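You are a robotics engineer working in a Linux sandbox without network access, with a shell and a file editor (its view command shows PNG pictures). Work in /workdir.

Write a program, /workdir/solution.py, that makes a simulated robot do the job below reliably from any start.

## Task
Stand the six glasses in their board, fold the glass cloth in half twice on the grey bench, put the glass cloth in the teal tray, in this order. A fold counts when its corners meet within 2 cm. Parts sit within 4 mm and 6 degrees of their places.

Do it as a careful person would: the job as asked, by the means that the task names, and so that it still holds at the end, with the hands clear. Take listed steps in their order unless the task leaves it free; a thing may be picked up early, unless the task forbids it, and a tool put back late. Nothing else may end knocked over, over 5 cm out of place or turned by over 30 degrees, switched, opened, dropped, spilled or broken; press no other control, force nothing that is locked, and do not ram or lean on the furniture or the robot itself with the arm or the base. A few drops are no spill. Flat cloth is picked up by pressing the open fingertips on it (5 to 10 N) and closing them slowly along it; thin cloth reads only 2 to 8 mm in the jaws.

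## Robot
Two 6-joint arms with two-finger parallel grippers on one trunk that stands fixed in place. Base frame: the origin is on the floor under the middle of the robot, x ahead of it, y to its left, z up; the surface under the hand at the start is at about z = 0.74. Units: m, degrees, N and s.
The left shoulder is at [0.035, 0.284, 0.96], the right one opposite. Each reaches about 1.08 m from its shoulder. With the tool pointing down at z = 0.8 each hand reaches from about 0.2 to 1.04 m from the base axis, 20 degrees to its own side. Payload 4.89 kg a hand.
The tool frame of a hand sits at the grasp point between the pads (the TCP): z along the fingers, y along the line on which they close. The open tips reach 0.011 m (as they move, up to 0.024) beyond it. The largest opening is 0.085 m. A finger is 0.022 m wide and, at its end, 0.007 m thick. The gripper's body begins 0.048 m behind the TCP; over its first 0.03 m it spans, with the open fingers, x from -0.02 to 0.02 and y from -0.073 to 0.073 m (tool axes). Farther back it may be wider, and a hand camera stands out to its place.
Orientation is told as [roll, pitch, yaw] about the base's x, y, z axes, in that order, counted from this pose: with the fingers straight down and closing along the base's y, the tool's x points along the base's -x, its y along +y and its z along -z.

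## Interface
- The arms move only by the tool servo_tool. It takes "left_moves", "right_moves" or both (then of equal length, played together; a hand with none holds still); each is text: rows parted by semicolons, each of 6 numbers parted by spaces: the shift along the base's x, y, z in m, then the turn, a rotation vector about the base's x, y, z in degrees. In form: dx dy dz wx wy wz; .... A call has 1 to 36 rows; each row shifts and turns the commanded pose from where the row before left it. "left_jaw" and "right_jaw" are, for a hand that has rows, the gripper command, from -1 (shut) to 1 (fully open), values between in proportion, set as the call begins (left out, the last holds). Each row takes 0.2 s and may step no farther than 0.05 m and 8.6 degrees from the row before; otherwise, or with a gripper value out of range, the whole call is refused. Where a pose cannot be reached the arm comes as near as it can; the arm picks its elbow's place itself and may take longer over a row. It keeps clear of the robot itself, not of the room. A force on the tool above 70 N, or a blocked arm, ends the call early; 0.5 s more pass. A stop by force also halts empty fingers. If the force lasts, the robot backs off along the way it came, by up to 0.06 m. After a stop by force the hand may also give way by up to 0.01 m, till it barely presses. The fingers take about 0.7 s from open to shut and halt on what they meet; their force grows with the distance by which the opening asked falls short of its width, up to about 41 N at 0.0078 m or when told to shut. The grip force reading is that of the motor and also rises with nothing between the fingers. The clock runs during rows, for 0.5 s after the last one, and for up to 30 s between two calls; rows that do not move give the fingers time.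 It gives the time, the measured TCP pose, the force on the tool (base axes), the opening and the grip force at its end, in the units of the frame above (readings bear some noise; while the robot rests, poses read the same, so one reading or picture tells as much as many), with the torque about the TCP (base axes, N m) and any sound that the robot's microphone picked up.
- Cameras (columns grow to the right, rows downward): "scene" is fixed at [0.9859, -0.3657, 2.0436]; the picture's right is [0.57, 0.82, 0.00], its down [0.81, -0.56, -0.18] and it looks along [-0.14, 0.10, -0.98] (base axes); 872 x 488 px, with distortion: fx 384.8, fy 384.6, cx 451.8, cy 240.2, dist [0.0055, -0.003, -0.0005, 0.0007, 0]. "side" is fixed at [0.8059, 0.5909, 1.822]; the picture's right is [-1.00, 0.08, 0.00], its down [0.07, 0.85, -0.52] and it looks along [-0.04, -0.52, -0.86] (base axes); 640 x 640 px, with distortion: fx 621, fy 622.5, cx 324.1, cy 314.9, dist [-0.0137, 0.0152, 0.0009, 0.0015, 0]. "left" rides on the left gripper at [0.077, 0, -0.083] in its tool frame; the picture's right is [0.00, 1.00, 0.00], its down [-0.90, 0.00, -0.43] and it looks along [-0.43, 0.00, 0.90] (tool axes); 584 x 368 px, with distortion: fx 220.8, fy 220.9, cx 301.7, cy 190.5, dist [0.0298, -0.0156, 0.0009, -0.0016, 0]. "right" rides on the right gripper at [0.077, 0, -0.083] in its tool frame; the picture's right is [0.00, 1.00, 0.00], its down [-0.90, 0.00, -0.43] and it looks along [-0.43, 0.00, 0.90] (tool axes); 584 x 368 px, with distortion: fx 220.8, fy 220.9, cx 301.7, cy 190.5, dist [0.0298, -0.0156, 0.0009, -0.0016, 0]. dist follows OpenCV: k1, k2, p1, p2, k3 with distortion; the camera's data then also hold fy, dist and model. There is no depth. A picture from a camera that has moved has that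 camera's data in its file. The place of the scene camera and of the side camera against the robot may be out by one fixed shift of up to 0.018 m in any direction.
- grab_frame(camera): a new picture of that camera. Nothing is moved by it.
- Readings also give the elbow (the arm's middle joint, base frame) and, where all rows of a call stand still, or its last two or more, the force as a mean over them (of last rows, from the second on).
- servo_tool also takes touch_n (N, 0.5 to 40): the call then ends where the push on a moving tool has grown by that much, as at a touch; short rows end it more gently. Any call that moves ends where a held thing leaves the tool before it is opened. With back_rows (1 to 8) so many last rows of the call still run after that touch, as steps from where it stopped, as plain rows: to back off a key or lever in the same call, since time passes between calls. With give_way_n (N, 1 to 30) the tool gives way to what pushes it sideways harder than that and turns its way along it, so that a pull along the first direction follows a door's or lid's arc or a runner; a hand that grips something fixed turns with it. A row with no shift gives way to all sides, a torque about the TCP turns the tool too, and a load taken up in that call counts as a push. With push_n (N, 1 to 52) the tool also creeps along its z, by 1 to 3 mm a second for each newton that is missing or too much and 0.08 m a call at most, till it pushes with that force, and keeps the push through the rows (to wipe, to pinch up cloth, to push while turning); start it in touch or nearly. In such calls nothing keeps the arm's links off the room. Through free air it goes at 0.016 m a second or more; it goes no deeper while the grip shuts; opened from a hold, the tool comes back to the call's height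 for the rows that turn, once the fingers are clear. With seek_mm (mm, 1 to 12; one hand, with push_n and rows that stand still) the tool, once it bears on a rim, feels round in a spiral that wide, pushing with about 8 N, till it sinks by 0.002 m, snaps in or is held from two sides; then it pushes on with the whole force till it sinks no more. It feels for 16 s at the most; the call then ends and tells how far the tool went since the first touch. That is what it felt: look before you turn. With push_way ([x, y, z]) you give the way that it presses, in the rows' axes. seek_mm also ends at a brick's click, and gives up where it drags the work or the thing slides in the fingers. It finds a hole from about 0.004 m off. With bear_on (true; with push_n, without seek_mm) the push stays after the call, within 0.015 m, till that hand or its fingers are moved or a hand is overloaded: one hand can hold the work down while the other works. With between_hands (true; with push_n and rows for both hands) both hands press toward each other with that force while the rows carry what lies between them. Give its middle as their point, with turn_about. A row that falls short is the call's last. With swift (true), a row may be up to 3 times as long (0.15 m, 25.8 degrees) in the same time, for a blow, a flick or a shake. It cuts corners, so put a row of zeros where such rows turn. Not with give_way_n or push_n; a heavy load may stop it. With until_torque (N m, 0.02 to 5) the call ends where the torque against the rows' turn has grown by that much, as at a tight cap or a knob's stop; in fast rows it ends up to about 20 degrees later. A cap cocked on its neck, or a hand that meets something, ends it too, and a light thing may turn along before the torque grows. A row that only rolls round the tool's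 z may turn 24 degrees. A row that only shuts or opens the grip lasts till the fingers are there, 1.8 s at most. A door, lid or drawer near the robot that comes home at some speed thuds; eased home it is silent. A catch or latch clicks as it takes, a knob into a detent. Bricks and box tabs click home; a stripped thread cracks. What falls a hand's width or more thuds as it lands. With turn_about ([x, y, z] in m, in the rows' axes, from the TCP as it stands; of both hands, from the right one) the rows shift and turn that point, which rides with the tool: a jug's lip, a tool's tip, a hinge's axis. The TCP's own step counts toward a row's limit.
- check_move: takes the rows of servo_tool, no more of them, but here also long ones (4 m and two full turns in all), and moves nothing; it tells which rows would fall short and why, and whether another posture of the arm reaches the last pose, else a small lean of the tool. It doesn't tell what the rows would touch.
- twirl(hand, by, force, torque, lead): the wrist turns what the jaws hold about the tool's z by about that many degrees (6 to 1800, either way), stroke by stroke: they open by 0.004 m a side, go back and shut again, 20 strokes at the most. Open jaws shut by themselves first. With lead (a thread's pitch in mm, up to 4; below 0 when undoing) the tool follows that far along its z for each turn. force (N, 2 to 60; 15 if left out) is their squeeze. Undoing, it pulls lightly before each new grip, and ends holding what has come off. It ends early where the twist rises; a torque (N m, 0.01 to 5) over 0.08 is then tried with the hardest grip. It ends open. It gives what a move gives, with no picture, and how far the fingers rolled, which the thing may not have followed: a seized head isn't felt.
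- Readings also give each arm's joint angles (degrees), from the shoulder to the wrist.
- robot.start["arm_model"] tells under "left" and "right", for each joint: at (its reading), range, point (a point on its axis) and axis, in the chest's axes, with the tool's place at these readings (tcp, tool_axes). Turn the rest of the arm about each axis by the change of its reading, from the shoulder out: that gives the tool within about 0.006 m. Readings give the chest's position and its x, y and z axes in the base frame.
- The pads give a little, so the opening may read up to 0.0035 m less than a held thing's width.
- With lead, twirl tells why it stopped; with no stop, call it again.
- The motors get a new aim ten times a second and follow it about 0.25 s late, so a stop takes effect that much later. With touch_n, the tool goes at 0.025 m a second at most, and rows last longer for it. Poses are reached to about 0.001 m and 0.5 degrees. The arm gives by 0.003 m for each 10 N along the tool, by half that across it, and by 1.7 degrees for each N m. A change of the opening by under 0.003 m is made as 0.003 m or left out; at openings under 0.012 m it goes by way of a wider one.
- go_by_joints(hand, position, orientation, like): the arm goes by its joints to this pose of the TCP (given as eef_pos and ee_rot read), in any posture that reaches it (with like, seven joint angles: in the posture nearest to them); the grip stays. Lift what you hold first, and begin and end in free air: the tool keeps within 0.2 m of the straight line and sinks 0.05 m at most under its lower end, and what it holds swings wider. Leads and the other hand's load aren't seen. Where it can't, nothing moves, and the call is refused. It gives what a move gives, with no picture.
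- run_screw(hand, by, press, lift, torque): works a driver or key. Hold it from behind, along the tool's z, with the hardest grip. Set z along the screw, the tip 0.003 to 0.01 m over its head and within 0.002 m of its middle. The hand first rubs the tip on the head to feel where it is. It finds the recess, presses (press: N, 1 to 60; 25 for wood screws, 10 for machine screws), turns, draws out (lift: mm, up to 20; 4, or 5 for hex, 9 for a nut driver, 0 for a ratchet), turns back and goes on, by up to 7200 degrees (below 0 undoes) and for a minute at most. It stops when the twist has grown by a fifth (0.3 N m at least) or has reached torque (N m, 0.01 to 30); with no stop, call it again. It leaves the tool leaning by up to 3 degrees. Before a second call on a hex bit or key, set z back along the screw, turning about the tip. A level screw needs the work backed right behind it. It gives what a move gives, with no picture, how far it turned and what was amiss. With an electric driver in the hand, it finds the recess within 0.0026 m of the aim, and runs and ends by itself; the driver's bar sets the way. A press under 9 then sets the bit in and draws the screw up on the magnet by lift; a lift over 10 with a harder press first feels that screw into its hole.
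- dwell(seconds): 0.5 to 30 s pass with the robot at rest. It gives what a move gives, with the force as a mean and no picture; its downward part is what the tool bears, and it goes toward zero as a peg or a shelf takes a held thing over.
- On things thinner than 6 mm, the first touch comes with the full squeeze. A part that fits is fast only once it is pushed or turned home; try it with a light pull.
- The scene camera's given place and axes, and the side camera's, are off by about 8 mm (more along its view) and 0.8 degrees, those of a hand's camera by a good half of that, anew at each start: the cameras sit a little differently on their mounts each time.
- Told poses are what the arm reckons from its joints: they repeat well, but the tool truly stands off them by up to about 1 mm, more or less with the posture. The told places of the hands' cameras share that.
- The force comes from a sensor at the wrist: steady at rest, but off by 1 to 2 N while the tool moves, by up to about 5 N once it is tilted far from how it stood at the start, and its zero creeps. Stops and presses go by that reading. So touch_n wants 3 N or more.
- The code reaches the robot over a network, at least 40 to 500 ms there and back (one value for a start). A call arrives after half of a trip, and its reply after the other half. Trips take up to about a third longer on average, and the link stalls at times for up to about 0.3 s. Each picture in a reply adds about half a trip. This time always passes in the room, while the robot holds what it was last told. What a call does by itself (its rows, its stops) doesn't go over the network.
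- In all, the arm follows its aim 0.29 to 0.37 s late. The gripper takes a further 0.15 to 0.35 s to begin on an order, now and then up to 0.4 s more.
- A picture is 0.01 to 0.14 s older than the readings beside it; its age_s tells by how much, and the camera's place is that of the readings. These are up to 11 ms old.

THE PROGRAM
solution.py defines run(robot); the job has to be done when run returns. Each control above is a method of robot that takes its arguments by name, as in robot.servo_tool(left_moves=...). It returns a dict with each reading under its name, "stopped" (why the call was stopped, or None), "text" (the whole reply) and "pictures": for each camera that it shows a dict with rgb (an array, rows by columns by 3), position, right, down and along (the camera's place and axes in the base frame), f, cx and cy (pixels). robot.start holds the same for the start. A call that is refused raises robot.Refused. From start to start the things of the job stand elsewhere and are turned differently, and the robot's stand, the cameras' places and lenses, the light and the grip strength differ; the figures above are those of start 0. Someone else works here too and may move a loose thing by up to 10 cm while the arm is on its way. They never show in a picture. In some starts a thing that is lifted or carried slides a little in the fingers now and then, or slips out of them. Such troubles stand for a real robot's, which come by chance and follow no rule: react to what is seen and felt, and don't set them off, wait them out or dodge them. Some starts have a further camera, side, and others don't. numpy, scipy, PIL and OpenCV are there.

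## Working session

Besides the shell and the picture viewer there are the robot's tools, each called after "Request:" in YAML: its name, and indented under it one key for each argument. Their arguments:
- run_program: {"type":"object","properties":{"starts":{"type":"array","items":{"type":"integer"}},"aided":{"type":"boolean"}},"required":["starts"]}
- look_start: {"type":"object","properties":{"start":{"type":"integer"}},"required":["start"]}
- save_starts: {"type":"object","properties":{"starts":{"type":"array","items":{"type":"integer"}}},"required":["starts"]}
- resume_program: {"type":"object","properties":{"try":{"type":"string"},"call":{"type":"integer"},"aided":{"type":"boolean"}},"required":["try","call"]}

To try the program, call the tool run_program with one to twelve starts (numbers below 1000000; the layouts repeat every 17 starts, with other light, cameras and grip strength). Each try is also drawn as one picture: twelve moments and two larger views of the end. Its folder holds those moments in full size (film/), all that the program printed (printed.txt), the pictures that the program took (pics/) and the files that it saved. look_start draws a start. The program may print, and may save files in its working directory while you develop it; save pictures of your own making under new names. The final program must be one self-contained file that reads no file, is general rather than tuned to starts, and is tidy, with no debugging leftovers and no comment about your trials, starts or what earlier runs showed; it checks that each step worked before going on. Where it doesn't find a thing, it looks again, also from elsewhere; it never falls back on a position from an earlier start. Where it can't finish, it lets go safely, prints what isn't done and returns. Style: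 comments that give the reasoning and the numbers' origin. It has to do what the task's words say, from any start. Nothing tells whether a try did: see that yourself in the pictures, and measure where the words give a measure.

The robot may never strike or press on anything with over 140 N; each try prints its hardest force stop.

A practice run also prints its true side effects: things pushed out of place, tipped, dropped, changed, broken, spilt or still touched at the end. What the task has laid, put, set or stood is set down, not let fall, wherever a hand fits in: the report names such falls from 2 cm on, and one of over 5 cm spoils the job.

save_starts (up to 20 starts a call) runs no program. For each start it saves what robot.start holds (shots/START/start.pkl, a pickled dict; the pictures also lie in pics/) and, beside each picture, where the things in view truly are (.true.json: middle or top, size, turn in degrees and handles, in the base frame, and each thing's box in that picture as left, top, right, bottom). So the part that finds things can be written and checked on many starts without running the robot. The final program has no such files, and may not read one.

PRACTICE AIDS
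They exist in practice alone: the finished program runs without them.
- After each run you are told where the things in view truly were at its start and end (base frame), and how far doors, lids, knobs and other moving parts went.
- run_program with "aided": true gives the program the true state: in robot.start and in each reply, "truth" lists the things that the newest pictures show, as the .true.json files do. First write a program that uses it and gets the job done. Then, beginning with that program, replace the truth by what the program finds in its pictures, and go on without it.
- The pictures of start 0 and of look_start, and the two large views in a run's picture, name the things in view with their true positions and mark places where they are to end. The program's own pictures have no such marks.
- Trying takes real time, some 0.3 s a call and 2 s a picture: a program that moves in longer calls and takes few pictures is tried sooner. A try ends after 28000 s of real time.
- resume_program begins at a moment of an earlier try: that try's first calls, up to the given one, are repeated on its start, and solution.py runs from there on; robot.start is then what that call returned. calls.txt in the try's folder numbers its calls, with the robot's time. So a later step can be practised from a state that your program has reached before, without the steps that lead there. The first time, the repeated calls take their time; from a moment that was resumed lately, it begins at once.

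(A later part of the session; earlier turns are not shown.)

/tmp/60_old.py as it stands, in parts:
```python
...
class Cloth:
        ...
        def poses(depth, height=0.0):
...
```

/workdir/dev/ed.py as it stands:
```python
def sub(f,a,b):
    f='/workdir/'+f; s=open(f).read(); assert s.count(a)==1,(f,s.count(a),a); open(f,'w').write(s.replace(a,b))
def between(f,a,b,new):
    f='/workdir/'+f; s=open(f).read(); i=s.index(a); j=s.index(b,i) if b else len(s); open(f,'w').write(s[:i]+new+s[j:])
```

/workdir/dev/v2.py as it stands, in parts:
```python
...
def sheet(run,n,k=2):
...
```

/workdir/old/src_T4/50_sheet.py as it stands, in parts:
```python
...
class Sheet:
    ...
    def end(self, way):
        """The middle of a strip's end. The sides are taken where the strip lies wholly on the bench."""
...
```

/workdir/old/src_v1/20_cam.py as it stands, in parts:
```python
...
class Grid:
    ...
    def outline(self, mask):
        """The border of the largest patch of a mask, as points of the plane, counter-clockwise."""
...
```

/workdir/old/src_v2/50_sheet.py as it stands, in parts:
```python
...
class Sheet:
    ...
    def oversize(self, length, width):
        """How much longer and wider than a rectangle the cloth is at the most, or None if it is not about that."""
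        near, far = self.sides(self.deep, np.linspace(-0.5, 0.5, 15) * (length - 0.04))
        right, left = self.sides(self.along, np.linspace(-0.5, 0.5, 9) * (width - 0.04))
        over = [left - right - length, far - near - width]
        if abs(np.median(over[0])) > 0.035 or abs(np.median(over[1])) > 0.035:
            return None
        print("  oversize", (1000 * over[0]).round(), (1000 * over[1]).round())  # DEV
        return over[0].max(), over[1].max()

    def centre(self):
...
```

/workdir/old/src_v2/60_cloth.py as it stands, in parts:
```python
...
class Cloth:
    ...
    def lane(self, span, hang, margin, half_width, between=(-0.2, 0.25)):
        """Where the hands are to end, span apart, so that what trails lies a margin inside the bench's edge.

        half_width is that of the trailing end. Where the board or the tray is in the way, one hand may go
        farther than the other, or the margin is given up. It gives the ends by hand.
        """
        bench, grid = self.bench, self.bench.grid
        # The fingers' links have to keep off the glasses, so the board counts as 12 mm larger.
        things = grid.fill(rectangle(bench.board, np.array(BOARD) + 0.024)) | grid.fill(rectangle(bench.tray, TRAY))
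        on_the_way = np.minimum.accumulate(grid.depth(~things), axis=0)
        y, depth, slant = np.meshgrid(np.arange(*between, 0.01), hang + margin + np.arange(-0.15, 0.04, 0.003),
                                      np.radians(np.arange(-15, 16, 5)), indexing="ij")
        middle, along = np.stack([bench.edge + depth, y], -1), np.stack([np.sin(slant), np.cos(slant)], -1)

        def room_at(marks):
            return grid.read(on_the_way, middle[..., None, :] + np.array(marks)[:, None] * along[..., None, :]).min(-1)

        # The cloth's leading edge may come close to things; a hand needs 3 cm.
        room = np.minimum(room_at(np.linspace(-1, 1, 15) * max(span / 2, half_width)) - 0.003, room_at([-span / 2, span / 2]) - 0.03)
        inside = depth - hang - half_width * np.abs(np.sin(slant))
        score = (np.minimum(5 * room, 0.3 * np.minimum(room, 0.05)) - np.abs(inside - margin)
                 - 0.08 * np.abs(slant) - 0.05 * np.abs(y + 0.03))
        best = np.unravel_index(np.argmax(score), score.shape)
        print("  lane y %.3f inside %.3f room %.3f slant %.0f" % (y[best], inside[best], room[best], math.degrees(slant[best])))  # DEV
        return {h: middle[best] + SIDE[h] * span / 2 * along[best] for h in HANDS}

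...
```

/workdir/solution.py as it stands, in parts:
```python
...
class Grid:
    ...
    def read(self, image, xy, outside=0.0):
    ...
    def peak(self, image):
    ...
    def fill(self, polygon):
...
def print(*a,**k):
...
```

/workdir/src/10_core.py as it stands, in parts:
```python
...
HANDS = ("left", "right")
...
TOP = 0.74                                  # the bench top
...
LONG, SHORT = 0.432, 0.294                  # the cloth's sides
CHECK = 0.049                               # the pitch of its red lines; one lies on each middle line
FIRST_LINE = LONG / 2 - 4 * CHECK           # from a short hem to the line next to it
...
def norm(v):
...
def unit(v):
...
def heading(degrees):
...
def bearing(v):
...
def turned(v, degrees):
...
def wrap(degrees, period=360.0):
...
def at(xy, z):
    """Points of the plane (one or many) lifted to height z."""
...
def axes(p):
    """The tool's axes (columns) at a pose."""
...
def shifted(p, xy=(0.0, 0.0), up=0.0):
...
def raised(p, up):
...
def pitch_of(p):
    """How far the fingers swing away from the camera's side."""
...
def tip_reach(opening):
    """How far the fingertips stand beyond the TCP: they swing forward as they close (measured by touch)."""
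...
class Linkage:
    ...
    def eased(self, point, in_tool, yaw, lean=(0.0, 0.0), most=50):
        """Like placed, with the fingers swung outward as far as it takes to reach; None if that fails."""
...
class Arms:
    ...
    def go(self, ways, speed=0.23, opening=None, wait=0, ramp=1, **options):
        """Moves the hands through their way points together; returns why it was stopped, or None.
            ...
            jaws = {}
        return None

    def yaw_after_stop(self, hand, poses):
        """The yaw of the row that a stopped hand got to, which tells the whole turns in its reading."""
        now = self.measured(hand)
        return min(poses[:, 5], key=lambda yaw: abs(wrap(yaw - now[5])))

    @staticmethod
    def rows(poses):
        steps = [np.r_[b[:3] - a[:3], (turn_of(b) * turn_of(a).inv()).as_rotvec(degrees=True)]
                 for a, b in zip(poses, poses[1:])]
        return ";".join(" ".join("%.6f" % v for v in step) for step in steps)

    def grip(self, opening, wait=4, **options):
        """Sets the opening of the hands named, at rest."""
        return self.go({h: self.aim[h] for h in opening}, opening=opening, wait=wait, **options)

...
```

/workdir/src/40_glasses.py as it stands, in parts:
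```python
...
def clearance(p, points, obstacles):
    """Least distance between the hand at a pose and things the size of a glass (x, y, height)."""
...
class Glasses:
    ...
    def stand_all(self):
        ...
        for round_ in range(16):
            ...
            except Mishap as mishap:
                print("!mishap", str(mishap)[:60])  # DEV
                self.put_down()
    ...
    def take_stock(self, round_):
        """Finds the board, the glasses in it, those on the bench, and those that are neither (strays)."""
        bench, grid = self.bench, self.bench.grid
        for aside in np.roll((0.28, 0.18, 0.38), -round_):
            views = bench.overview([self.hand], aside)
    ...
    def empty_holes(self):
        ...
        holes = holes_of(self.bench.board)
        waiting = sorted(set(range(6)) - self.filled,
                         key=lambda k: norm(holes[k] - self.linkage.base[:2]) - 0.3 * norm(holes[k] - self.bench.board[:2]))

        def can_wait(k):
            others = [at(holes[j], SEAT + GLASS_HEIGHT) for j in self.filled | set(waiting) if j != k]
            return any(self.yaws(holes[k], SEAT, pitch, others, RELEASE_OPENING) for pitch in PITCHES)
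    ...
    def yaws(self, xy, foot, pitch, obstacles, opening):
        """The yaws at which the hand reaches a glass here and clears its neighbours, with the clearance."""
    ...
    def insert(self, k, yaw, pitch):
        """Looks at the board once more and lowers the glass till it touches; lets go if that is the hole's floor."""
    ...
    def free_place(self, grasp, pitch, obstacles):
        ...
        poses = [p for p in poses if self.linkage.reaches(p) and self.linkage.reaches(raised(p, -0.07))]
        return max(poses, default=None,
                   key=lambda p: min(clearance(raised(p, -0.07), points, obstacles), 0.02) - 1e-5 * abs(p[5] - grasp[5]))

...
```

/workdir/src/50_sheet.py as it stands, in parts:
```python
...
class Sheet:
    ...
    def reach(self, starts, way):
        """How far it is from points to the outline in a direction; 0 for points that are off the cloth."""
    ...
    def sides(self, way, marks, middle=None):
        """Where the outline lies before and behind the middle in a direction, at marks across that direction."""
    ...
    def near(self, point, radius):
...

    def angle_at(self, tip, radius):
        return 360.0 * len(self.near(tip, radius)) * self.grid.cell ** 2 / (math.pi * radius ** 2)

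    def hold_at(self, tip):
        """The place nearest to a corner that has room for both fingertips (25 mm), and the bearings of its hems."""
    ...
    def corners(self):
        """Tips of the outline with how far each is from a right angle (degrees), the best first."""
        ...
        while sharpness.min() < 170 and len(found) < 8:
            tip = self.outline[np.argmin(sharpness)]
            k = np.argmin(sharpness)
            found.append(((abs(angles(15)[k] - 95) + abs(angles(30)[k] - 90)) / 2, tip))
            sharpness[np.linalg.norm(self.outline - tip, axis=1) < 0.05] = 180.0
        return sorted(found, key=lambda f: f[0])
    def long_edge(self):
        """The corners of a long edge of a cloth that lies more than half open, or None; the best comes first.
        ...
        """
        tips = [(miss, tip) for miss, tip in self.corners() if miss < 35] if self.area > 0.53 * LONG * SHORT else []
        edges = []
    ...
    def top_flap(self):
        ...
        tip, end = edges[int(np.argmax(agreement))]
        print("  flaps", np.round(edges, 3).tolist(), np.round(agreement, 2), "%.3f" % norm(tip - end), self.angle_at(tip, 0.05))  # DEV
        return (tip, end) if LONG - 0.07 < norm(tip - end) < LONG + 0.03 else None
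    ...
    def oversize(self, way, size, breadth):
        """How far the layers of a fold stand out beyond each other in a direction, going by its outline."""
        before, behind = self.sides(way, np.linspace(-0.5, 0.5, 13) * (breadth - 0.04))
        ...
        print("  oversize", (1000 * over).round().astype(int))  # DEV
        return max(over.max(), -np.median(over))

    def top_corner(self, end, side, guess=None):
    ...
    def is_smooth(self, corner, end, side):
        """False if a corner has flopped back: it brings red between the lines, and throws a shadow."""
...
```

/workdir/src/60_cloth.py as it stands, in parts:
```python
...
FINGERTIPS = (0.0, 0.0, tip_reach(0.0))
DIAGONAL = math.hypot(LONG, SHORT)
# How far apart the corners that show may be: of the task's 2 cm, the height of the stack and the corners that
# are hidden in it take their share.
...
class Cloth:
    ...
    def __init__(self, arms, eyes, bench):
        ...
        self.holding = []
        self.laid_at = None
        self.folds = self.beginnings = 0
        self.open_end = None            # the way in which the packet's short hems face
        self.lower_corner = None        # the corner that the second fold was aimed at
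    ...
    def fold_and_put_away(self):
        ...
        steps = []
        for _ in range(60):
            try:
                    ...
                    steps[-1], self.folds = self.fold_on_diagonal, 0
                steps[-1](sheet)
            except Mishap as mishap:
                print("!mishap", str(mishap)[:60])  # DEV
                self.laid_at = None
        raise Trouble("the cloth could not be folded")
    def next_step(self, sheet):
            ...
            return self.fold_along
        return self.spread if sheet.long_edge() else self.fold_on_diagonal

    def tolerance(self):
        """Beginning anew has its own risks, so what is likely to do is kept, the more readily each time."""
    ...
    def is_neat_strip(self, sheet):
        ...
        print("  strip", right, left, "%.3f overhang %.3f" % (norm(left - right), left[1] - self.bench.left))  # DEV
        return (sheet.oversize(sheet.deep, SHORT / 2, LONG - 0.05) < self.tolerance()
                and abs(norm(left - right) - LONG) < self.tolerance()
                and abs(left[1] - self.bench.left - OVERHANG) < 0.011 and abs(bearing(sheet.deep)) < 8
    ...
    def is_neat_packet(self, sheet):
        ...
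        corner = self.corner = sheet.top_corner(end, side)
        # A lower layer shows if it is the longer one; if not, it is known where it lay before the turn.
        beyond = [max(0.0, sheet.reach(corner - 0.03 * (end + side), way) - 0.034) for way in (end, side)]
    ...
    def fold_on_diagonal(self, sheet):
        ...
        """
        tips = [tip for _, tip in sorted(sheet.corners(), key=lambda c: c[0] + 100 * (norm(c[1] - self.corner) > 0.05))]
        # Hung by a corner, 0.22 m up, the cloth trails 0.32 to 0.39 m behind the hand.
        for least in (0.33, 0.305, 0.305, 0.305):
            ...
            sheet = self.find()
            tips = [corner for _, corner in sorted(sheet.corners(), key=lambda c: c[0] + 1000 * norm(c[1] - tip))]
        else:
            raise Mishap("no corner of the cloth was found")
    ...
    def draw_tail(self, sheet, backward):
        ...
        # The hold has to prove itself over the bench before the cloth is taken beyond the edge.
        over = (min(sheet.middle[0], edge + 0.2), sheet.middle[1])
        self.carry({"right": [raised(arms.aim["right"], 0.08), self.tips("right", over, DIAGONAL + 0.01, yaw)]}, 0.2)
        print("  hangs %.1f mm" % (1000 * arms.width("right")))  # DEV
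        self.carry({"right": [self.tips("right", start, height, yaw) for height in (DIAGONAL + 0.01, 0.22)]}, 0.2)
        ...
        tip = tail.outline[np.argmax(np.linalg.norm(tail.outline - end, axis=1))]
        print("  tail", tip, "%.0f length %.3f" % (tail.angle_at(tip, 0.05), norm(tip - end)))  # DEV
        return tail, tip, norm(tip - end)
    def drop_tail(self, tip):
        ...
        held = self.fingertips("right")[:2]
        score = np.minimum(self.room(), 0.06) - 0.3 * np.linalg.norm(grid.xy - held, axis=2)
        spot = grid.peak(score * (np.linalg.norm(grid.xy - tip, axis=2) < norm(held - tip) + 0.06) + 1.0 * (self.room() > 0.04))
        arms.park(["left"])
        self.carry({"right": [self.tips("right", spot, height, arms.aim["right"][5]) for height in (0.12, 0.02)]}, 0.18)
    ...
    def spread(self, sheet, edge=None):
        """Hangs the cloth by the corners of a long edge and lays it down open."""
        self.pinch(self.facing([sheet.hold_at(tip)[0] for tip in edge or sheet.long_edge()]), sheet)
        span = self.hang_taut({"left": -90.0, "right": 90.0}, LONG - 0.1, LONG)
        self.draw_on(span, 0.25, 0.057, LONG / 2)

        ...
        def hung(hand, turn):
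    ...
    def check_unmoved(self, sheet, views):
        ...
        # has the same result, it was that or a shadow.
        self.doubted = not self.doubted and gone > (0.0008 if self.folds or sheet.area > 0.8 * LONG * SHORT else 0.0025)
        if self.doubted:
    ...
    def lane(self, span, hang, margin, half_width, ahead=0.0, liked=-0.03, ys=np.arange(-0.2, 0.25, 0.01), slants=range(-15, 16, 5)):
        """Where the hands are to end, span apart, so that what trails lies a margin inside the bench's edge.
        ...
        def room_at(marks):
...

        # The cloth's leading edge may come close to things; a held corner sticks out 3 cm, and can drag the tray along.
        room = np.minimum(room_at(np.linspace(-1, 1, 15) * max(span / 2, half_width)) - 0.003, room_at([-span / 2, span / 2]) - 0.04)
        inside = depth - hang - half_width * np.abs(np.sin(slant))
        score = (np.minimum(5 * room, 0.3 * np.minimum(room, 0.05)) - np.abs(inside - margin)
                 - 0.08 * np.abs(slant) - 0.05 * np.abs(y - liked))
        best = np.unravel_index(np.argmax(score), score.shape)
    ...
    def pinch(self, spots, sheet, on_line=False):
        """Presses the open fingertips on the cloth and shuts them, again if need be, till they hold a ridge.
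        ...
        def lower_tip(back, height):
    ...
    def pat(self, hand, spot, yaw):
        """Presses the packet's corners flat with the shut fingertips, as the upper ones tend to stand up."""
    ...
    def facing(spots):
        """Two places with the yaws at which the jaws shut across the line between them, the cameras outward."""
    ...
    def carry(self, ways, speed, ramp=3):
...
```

```bash
cd /workdir; python3 - <<'P'
import sys; sys.path.insert(0,'dev')
from ed import *
f='src/60_cloth.py'
# a reachable place at which the hold proves itself
sub(f,'''        over = (min(sheet.middle[0], edge + 0.2), sheet.middle[1])
        self.carry({"right": [raised(arms.aim["right"], 0.08), self.tips("right", over, DIAGONAL + 0.01, yaw)]}, 0.2)
''','''        hung = [arms.linkage["right"].eased(at(over, TOP + DIAGONAL + 0.01), FINGERTIPS, yaw)
                for over in np.linspace((min(sheet.middle[0], edge + 0.2), sheet.middle[1]), start, 8)]
        self.carry({"right": [raised(arms.aim["right"], 0.08)] + [p for p in hung if p is not None][:1]}, 0.2)
''')
sub(f,'''        return self.spread if sheet.long_edge() else self.fold_on_diagonal
''','''        # If the last spreading gained nothing on a cloth that is far from open, the hands held folds, not corners.
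        promising = sheet.area > min(self.unspread_area + 0.05 * AREA, 0.75 * AREA)
        return self.spread if promising and sheet.long_edge() else self.fold_on_diagonal
''')
sub(f,'''        self.pinch(self.facing([sheet.hold_at(tip)[0] for tip in edge or sheet.long_edge()]), sheet)
''','''        self.pinch(self.facing([sheet.hold_at(tip)[0] for tip in edge or sheet.long_edge()]), sheet)
        self.unspread_area = sheet.area
''')
sub(f,'''        tips = [tip for _, tip in sorted(sheet.corners(), key=lambda c: c[0] + 100 * (norm(c[1] - self.corner) > 0.05))]
''','''        def best_first(sheet, cost):
            return [tip for _, tip in sorted(sheet.corners(), key=lambda corner: corner[0] + cost(corner[1]))]

        self.unspread_area = 0.0
        tips = best_first(sheet, lambda tip: 100 * (norm(tip - self.corner) > 0.05))
''')
sub(f,'''            tips = [corner for _, corner in sorted(sheet.corners(), key=lambda c: c[0] + 1000 * norm(c[1] - tip))]
''','''            tips = best_first(sheet, lambda other: 1000 * norm(other - tip))
''')
sub(f,'''        self.open_end = None   ''','''        self.unspread_area = 0.0        # what the cloth covered before it was last spread
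        self.open_end = None   ''')
sub(f,'''        for _ in range(60):''','''        for _ in range(45):     # a smooth run takes six steps, so this allows for many new beginnings''')
sub(f,'''                steps[-1](sheet)
            except Mishap as mishap:
                print("!mishap", str(mishap)[:60])  # DEV
''','''                print("Cloth: %s" % steps[-1].__name__.replace("_", " "))
                steps[-1](sheet)
            except Mishap as mishap:
                print("Trying anew: %s" % mishap)
''')
between(f,'''        return (sheet.oversize(sheet.deep''','''                and abs(norm(left - right)''','''        over = sheet.oversize(sheet.deep, SHORT / 2, LONG - 0.05)
        return (max(over.max(), -np.median(over)) < self.tolerance()
''')
between(f,'''        # A lower layer shows if it is the longer one''','''    @staticmethod
    def strip_corners''','''        # A lower layer shows if it is the longer one; at the very corner it stands out some 4 mm more than here.
        beyond = [max(0.0, sheet.reach(corner - 0.03 * (end + side), way) - 0.034) for way in (end, side)]
        over = sheet.oversize(end, LONG / 2, SHORT / 2 - 0.04)
        misses = [norm(beyond) + 0.004, over.max() - 0.004, -np.median(over) - 0.004]
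        lower, self.lower_corner = self.lower_corner, None
        print("  packet", corner, "beyond", np.round(beyond, 3), "off", None if lower is None else corner - lower)  # DEV
        if lower is not None:
            # Just after the turn, it is known where the lower half lay. An upper half that is too long hides
            # about half of its excess in a wave, which leaves the packet only a few millimetres too long.
            self.stagger = (corner - lower) @ end
            misses += [norm(corner - lower), 1.6 * self.stagger, over.max() + 0.01]
        return max(misses) < self.tolerance() and sheet.area > 0.15 * AREA and sheet.is_smooth(corner, end, side)

''')
sub(f,'sheet.area > 0.8 * LONG * SHORT else','sheet.area > 0.8 * AREA else')
sub(f,'DIAGONAL = math.hypot(LONG, SHORT)\n','')
sub('src/10_core.py',"CHECK = 0.049 ","DIAGONAL, AREA = math.hypot(LONG, SHORT), LONG * SHORT\nCHECK = 0.049 ")
g='src/50_sheet.py'
sub(g,'0.53 * LONG * SHORT','0.53 * AREA')
sub(g,'''        return max(over.max(), -np.median(over))
''','''        return over
''')
sub(g,'''"""How far the layers of a fold stand out beyond each other in a direction, going by its outline."""''','''"""How much larger than size a fold's outline is in a direction, at 13 places of its breadth."""''')
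between(g,'    def angle_at','    def hold_at','')
sub(g,', self.angle_at(tip, 0.05))  # DEV',')  # DEV')
sub(f,'''"%.0f length %.3f" % (tail.angle_at(tip, 0.05), norm(tip - end)))''','''"length %.3f" % norm(tip - end))''')
sub('src/40_glasses.py','''print("!mishap", str(mishap)[:60])  # DEV''','''print("Trying anew: %s" % mishap)''')
P
cat > dev/final.sh <<'E'
#!/bin/bash
cd /workdir; cat src/*.py | grep -v '# DEV$' > solution.py; python3 -m py_compile solution.py; python3 -m pyflakes solution.py
E
bash dev/final.sh; awk 'length>120{print FILENAME":"FNR": "$0}' src/*.py | grep -v '# DEV$'; grep -n "ahead=\|liked" src/*.py; python3 - <<'P'
import ast,re
s=open('/workdir/solution.py').read(); t=ast.parse(s)
for n in ast.walk(t):
    if isinstance(n,ast.FunctionDef) and len(re.findall(r'\b'+n.name+r'\b',s))<2: print('unused',n.name)
for n in t.body:
    if isinstance(n,ast.Assign):
        for k in n.targets:
            for x in ast.walk(k):
                if isinstance(x,ast.Name) and len(re.findall(r'\b'+x.id+r'\b',s))<2: print('unused',x.id)
P
```

```text
src/10_core.py:244:             stopped = self.reading["stopped"] or ("out of reach" in self.reading["text"] and "an arm fell short") or None
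src/30_bench.py:159:         place, share = fit_outline([view], lambda p: box_vertices(p, TRAY), self.tray, (0.02, 0.02, 8.0), teal, 0.2, (16, 8, 4))
src/40_glasses.py:142:                          key=lambda k: norm(holes[k] - self.linkage.base[:2]) - 0.3 * norm(holes[k] - self.bench.board[:2]))
src/40_glasses.py:386:                    key=lambda p: min(clearance(raised(p, -0.07), points, obstacles), 0.02) - 1e-5 * abs(p[5] - grasp[5]))
src/50_sheet.py:66:             cosine = np.sum(before * after, 1) / np.maximum(np.linalg.norm(before, axis=1) * np.linalg.norm(after, axis=1), 1e-9)
src/50_sheet.py:107:         overlap = self.grid.fill(np.array([notch, middle + 0.16 * along + 0.03 * trailing, middle - 0.16 * along + 0.03 * trailing]))
src/50_sheet.py:133:         return [spot + (SHORT / 2 + self.sides(deep, np.linspace(-0.012, 0.012, 7), spot)[0].mean()) * deep for spot in spots]
src/50_sheet.py:147:             guess = tip + (SHORT / 2 - np.median(self.reach(tip - np.linspace(0.07, 0.13, 7)[:, None] * end, -side))) * side
src/50_sheet.py:151:             points = guess + (shifts[:, None] - lines)[..., None, None] * way - np.linspace(0.04, 0.1, 21)[:, None] * other
src/50_sheet.py:153:             red = np.sum(on_cloth * self.grid.read(self.red, points), axis=(1, 2)) / np.maximum(on_cloth.sum((1, 2)), 21)
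src/50_sheet.py:169:         dark = self.grid.read(ndimage.grey_closing(shade, 11) - shade, points)[(inside > 0.012) & (marks[:, None] > 0.036)].max()
src/60_cloth.py:201:         spot = grid.peak(score * (np.linalg.norm(grid.xy - tip, axis=2) < norm(held - tip) + 0.06) + 1.0 * (self.room() > 0.04))
src/60_cloth.py:228:         self.carry({h: [hung(h, turn) for turn in np.linspace(0.0, 90 - bearing(left - right), 10)] for h in HANDS}, 0.1, 0)
src/60_cloth.py:342:         self.pat("right", goal + turned(corner - 0.012 * (end + side) - middle - ahead, turn), wrap(bearing(end) + turn, 180.0))
src/60_cloth.py:399:     def lane(self, span, hang, margin, half_width, ahead=0.0, liked=-0.03, ys=np.arange(-0.2, 0.25, 0.01), slants=range(-15, 16, 5)):
src/60_cloth.py:414:             return grid.read(on_the_way, (middle + (ahead, 0.0))[..., None, :] + np.array(marks)[:, None] * along[..., None, :]).min(-1)
src/60_cloth.py:417:         room = np.minimum(room_at(np.linspace(-1, 1, 15) * max(span / 2, half_width)) - 0.003, room_at([-span / 2, span / 2]) - 0.04)
src/60_cloth.py:430:         tips = p[:3] + np.array([(0.0, side * (opening / 2 + 0.004), tip_reach(opening)) for side in (-1, 1)]) @ axes(p).T
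src/60_cloth.py:475:                     poses[hand] = shifted(poses[hand], 0.005 * unit(sheet.near(poses[hand][:2], 0.06).mean(0) - poses[hand][:2]))
src/60_cloth.py:526:             arms.go({hand: [lower_tip(0.016, -depth), lower_tip(0.016, 0.004)]}, speed=0.05)      # it caught on the edge
src/60_cloth.py:605:             return {h: self.tips(h, ends[h] - short * forward, height + 0.00016 * norm(leans[h]), yaws[h], leans[h]) for h in hands}
src/60_cloth.py:613:         self.laid_at = (ends["left"] + ends["right"]) / 2 - (hang / 2 - 0.01) * forward, (hang + 0.04, max(span, 2 * half_width))
src/60_cloth.py:624:             ways[h] = [p, self.tips(h, clear, clear[2] - TOP, p[5], p[3:5]), self.tips(h, clear, 0.12, p[5], pitch_of(p) * heading(p[5]))]
src/60_cloth.py:399:    def lane(self, span, hang, margin, half_width, ahead=0.0, liked=-0.03, ys=np.arange(-0.2, 0.25, 0.01), slants=range(-15, 16, 5)):
src/60_cloth.py:402:        half_width is that of the trailing end, ahead the room wanted beyond the hands, liked the best y. Where the
src/60_cloth.py:420:                 - 0.08 * np.abs(slant) - 0.05 * np.abs(y - liked))
python3.13: No module named pyflakes
```

```bash
cd /workdir; python3 - <<'P'
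import sys; sys.path.insert(0,'dev')
from ed import *
sub('src/10_core.py','''            stopped = self.reading["stopped"] or ("out of reach" in self.reading["text"] and "an arm fell short") or None
''','''            stopped = self.reading["stopped"] or ("an arm fell short" if "out of reach" in self.reading["text"] else None)
'''.replace('''            stopped = self.reading["stopped"] or ("an arm fell short" if "out of reach" in self.reading["text"] else None)
''','''            fell_short = "out of reach" in self.reading["text"]
            stopped = self.reading["stopped"] or ("an arm fell short" if fell_short else None)
'''))
sub('src/30_bench.py','''self.tray, (0.02, 0.02, 8.0), teal, 0.2, (16, 8, 4))''','''self.tray, (0.02, 0.02, 8.0),
                                   teal, 0.2, (16, 8, 4))''')
f='src/40_glasses.py'
between(f,'''        waiting = sorted(set(range(6))''','''
        def can_wait''','''        hardness = [norm(hole - self.linkage.base[:2]) - 0.3 * norm(hole - self.bench.board[:2]) for hole in holes]
        waiting = sorted(set(range(6)) - self.filled, key=lambda k: hardness[k])
''')
sub(f,'''        return max(poses, default=None,
                   key=lambda p: min(clearance(raised(p, -0.07), points, obstacles), 0.02) - 1e-5 * abs(p[5] - grasp[5]))''',
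'''        return max(poses, default=None, key=lambda p: min(clearance(raised(p, -0.07), points, obstacles), 0.02)
                   - 1e-5 * abs(p[5] - grasp[5]))''')
g='src/50_sheet.py'
sub(g,'''            cosine = np.sum(before * after, 1) / np.maximum(np.linalg.norm(before, axis=1) * np.linalg.norm(after, axis=1), 1e-9)
''','''            lengths = np.linalg.norm(before, axis=1) * np.linalg.norm(after, axis=1)
            cosine = np.sum(before * after, 1) / np.maximum(lengths, 1e-9)
''')
sub(g,'''            tip = self.outline[np.argmin(sharpness)]
            k = np.argmin(sharpness)
''','''            k = np.argmin(sharpness)
            tip = self.outline[k]
''')
sub(g,'''        overlap = self.grid.fill(np.array([notch, middle + 0.16 * along + 0.03 * trailing, middle - 0.16 * along + 0.03 * trailing]))
''','''        base = middle + 0.03 * trailing
        overlap = self.grid.fill(np.array([notch, base + 0.16 * along, base - 0.16 * along]))
''')
sub(g,'''        return [spot + (SHORT / 2 + self.sides(deep, np.linspace(-0.012, 0.012, 7), spot)[0].mean()) * deep for spot in spots]
''','''        beside = np.linspace(-0.012, 0.012, 7)
        return [spot + (SHORT / 2 + self.sides(deep, beside, spot)[0].mean()) * deep for spot in spots]
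''')
sub(g,'''            guess = tip + (SHORT / 2 - np.median(self.reach(tip - np.linspace(0.07, 0.13, 7)[:, None] * end, -side))) * side
''','''            to_crease = np.median(self.reach(tip - np.linspace(0.07, 0.13, 7)[:, None] * end, -side))
            guess = tip + (SHORT / 2 - to_crease) * side
''')
sub(g,'''            points = guess + (shifts[:, None] - lines)[..., None, None] * way - np.linspace(0.04, 0.1, 21)[:, None] * other
''','''            row = guess - np.linspace(0.04, 0.1, 21)[:, None] * other
            points = row + (shifts[:, None] - lines)[..., None, None] * way
''')
sub(g,'''            red = np.sum(on_cloth * self.grid.read(self.red, points), axis=(1, 2)) / np.maximum(on_cloth.sum((1, 2)), 21)
''','''            red = (on_cloth * self.grid.read(self.red, points)).sum((1, 2)) / np.maximum(on_cloth.sum((1, 2)), len(row))
''')
sub(g,'''        dark = self.grid.read(ndimage.grey_closing(shade, 11) - shade, points)[(inside > 0.012) & (marks[:, None] > 0.036)].max()
''','''        furrows = self.grid.read(ndimage.grey_closing(shade, 11) - shade, points)
        dark = furrows[(inside > 0.012) & (marks[:, None] > 0.036)].max()
''')
f='src/60_cloth.py'
sub(f,'''        score = np.minimum(self.room(), 0.06) - 0.3 * np.linalg.norm(grid.xy - held, axis=2)
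        spot = grid.peak(score * (np.linalg.norm(grid.xy - tip, axis=2) < norm(held - tip) + 0.06) + 1.0 * (self.room() > 0.04))
''','''        room, slack = self.room(), np.linalg.norm(grid.xy - tip, axis=2) < norm(held - tip) + 0.06
        score = np.minimum(room, 0.06) - 0.3 * np.linalg.norm(grid.xy - held, axis=2)
        spot = grid.peak(score * slack + 1.0 * (room > 0.04))
''')
sub(f,'''        self.carry({h: [hung(h, turn) for turn in np.linspace(0.0, 90 - bearing(left - right), 10)] for h in HANDS}, 0.1, 0)
''','''        squaring = np.linspace(0.0, 90 - bearing(left - right), 10)
        self.carry({h: [hung(h, turn) for turn in squaring] for h in HANDS}, 0.1, 0)
''')
sub(f,'''        self.pat("right", goal + turned(corner - 0.012 * (end + side) - middle - ahead, turn), wrap(bearing(end) + turn, 180.0))
''','''        by_corner = bench.tray[:2] + turned(corner - 0.012 * (end + side) - middle, turn)
        self.pat("right", by_corner, wrap(bearing(self.open_end), 180.0))
''')
between(f,'    def lane(self','        bench, grid = self.bench, self.bench.grid\n        # The fingers\' links','''    def lane(self, span, hang, margin, half_width, ys=np.arange(-0.2, 0.25, 0.01), slants=range(-15, 16, 5)):
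        """Where the hands are to end, span apart, so that what trails lies a margin inside the bench's edge.

        half_width is that of the trailing end. Both arms reach best near y = 0; where the board or the tray
        is in the way, one hand may go farther than the other, or the margin is given up.
        """
''')
sub(f,'''            return grid.read(on_the_way, (middle + (ahead, 0.0))[..., None, :] + np.array(marks)[:, None] * along[..., None, :]).min(-1)
''','''            return grid.read(on_the_way, middle[..., None, :] + np.array(marks)[:, None] * along[..., None, :]).min(-1)
''')
sub(f,'''        # The cloth's leading edge may come close to things; a held corner sticks out 3 cm, and can drag the tray along.
        room = np.minimum(room_at(np.linspace(-1, 1, 15) * max(span / 2, half_width)) - 0.003, room_at([-span / 2, span / 2]) - 0.04)
''','''        # The leading edge may come close to things; a held corner sticks out 3 cm, and can drag the tray along.
        room = np.minimum(room_at(np.linspace(-1, 1, 15) * max(span / 2, half_width)) - 0.003,
                          room_at([-span / 2, span / 2]) - 0.04)
''')
sub(f,'np.abs(y - liked))','np.abs(y + 0.03))')
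sub(f,'''        tips = p[:3] + np.array([(0.0, side * (opening / 2 + 0.004), tip_reach(opening)) for side in (-1, 1)]) @ axes(p).T
''','''        tips = [p[:3] + axes(p) @ (0.0, side * (opening / 2 + 0.004), tip_reach(opening)) for side in (-1, 1)]
''')
sub(f,'''                    poses[hand] = shifted(poses[hand], 0.005 * unit(sheet.near(poses[hand][:2], 0.06).mean(0) - poses[hand][:2]))
''','''                    inward = unit(sheet.near(poses[hand][:2], 0.06).mean(0) - poses[hand][:2])
                    poses[hand] = shifted(poses[hand], 0.005 * inward)
''')
sub(f,'''            arms.go({hand: [lower_tip(0.016, -depth), lower_tip(0.016, 0.004)]}, speed=0.05)      # it caught on the edge
''','''            # It has caught on the edge, so it tries farther out.
            arms.go({hand: [lower_tip(0.016, -depth), lower_tip(0.016, 0.004)]}, speed=0.05)
''')
sub(f,'''            return {h: self.tips(h, ends[h] - short * forward, height + 0.00016 * norm(leans[h]), yaws[h], leans[h]) for h in hands}
''','''            return {h: self.tips(h, ends[h] - short * forward, height + 0.00016 * norm(leans[h]), yaws[h], leans[h])
                    for h in hands}
''')
sub(f,'''        self.laid_at = (ends["left"] + ends["right"]) / 2 - (hang / 2 - 0.01) * forward, (hang + 0.04, max(span, 2 * half_width))
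''','''        middle = (ends["left"] + ends["right"]) / 2 - (hang / 2 - 0.01) * forward
        self.laid_at = middle, (hang + 0.04, max(span, 2 * half_width))
''')
sub(f,'''            ways[h] = [p, self.tips(h, clear, clear[2] - TOP, p[5], p[3:5]), self.tips(h, clear, 0.12, p[5], pitch_of(p) * heading(p[5]))]
''','''            ways[h] = [p, self.tips(h, clear, clear[2] - TOP, p[5], p[3:5]),
                       self.tips(h, clear, 0.12, p[5], pitch_of(p) * heading(p[5]))]
''')
sub(f,'''        self.laid_at = None
        self.folds = self.beginnings = 0
''','''        self.laid_at = None             # the middle and the size of where the cloth was last left
        self.folds = self.beginnings = 0
''')
s=open('/workdir/src/10_core.py').read()
open('/workdir/src/10_core.py','w').write('''"""Stands six glasses in their board, folds the glass cloth in half twice and lays it in the teal tray.

Everything is found with the hands' cameras, which are first calibrated on the board and the tray. Each step
begins with a look and is checked by the next one, so a slip or a moved thing only costs a repetition.
Lengths are in metres and angles in degrees, in the robot's base frame.
"""
'''+s)
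P
sed -i 's/; python3 -m pyflakes solution.py//' dev/final.sh; bash dev/b.sh; timeout 200 python3 dev/mock3.py 0 2>&1 | cut -c1-130 | tail -17; timeout 200 python3 dev/mock4.py 0 2>&1 | cut -c1-150 | tail -8; bash dev/final.sh; awk 'length>120{print FNR": "$0}' solution.py; grep -n "print\|dev\b\|truth" solution.py
```

```text
0 edge 0.48 [0.577 0.257] fold_across slide_out [ 0. -0. -0.] lay_in_tray [   0.64   -0.36    0.78   36.25  -28.32 -128.  ] None 
1 edge 0.43 [0.527 0.257] fold_across slide_out [ 0. -0. -0.] lay_in_tray [   0.66   -0.42    0.78   38.38  -25.36 -123.46] None 
2 edge 0.43 [0.527 0.457] fold_across slide_out [ 0. -0. -0.] lay_in_tray [  0.77  -0.41   0.78 -24.39  39.    32.02] None 
3 edge 0.53 [0.627 0.357] fold_across slide_out [ 0. -0.  0.] lay_in_tray [   0.76   -0.34    0.78   44.63  -11.13 -104.  ] None 
4 edge 0.53 [0.627 0.357] fold_across slide_out [ 0. -0. -0.] lay_in_tray [   0.72   -0.41    0.78   43.98  -13.48 -107.04] None 
5 edge 0.48 [0.577 0.307] fold_across slide_out [ 0. -0. -0.] lay_in_tray [   0.74   -0.38    0.78   36.62  -27.84 -127.24] None 
6 edge 0.43 [0.527 0.307] fold_across slide_out [ 0. -0. -0.] lay_in_tray [   0.58   -0.33    0.78   30.21  -34.69 -138.95] None 
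7 edge 0.43 [0.527 0.407] fold_across slide_out [-0.  0.  0.] lay_in_tray [   0.69   -0.33    0.78   31.95  -33.09 -136.  ] None 
8 edge 0.58 [0.677 0.357] fold_across slide_out [-0.  0. -0.] lay_in_tray [   0.74   -0.28    0.78   37.21  -27.04 -126.  ] None 
9 edge 0.48 [0.577 0.257] fold_across slide_out [ 0. -0. -0.] lay_in_tray [   0.7    -0.49    0.78   44.93   -9.84 -102.35] None 
10 edge 0.43 [0.527 0.257] fold_across slide_out [ 0.  0. -0.] lay_in_tray [   0.55   -0.5     0.78   41.34  -20.17 -116.  ] None 
11 edge 0.53 [0.627 0.407] fold_across slide_out [0. 0. 0.] lay_in_tray [   0.68   -0.33    0.78   33.09  -31.95 -134.  ] None 
12 edge 0.43 [0.527 0.257] fold_across slide_out [-0.  0.  0.] lay_in_tray [   0.65   -0.49    0.78   44.63  -11.13 -104.  ] None 
13 edge 0.43 [0.527 0.407] fold_across slide_out [-0. -0.  0.] lay_in_tray [   0.71   -0.33    0.78   31.37  -33.64 -137.  ] None 
14 edge 0.48 [0.577 0.357] fold_across slide_out [-0.  0.  0.] lay_in_tray [   0.73   -0.41    0.78   36.25  -28.32 -128.  ] None 
15 edge 0.58 [0.677 0.457] fold_across slide_out [-0. -0.  0.] lay_in_tray [   0.76   -0.2     0.78   34.18  -30.78 -132.  ] None 
16 edge 0.53 [0.627 0.257] fold_across slide_out [-0. -0. -0.] lay_in_tray [   0.64   -0.42    0.78   37.68  -26.38 -125.  ] None 
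[]
15 taut ['right', 'left'] [0.701 0.214 1.07 ] [ 0.701 -0.254  1.07 ]
15 drawn ['right', 'left'] [0.848 0.411 0.748] [ 0.848 -0.051  0.748]
[] [0.085, 0.085]
15 taut ['left', 'right'] [0.701 0.172 1.07 ] [ 0.701 -0.212  1.07 ]
15 drawn ['left', 'right'] [0.888 0.409 0.748] [0.888 0.031 0.748]
15 drawn ['left', 'right'] [0.73  0.645 0.753] [0.73  0.269 0.753]
[]
825:                print("Trying anew: %s" % mishap)
1388:                print("Cloth: %s" % steps[-1].__name__.replace("_", " "))
1391:                print("Trying anew: %s" % mishap)
1973:        print("Stopped: %s" % trouble)
1978:                print("Could not withdraw: %s" % further)
1979:    print("Not done: " + "; ".join(name for name, _ in to_do) if to_do else "The job is done.")
```

```bash
cd /workdir; rm -rf old/src_078; cp -r src old/src_078; cp solution.py old/final_078.py
```

```text
(no output)
```

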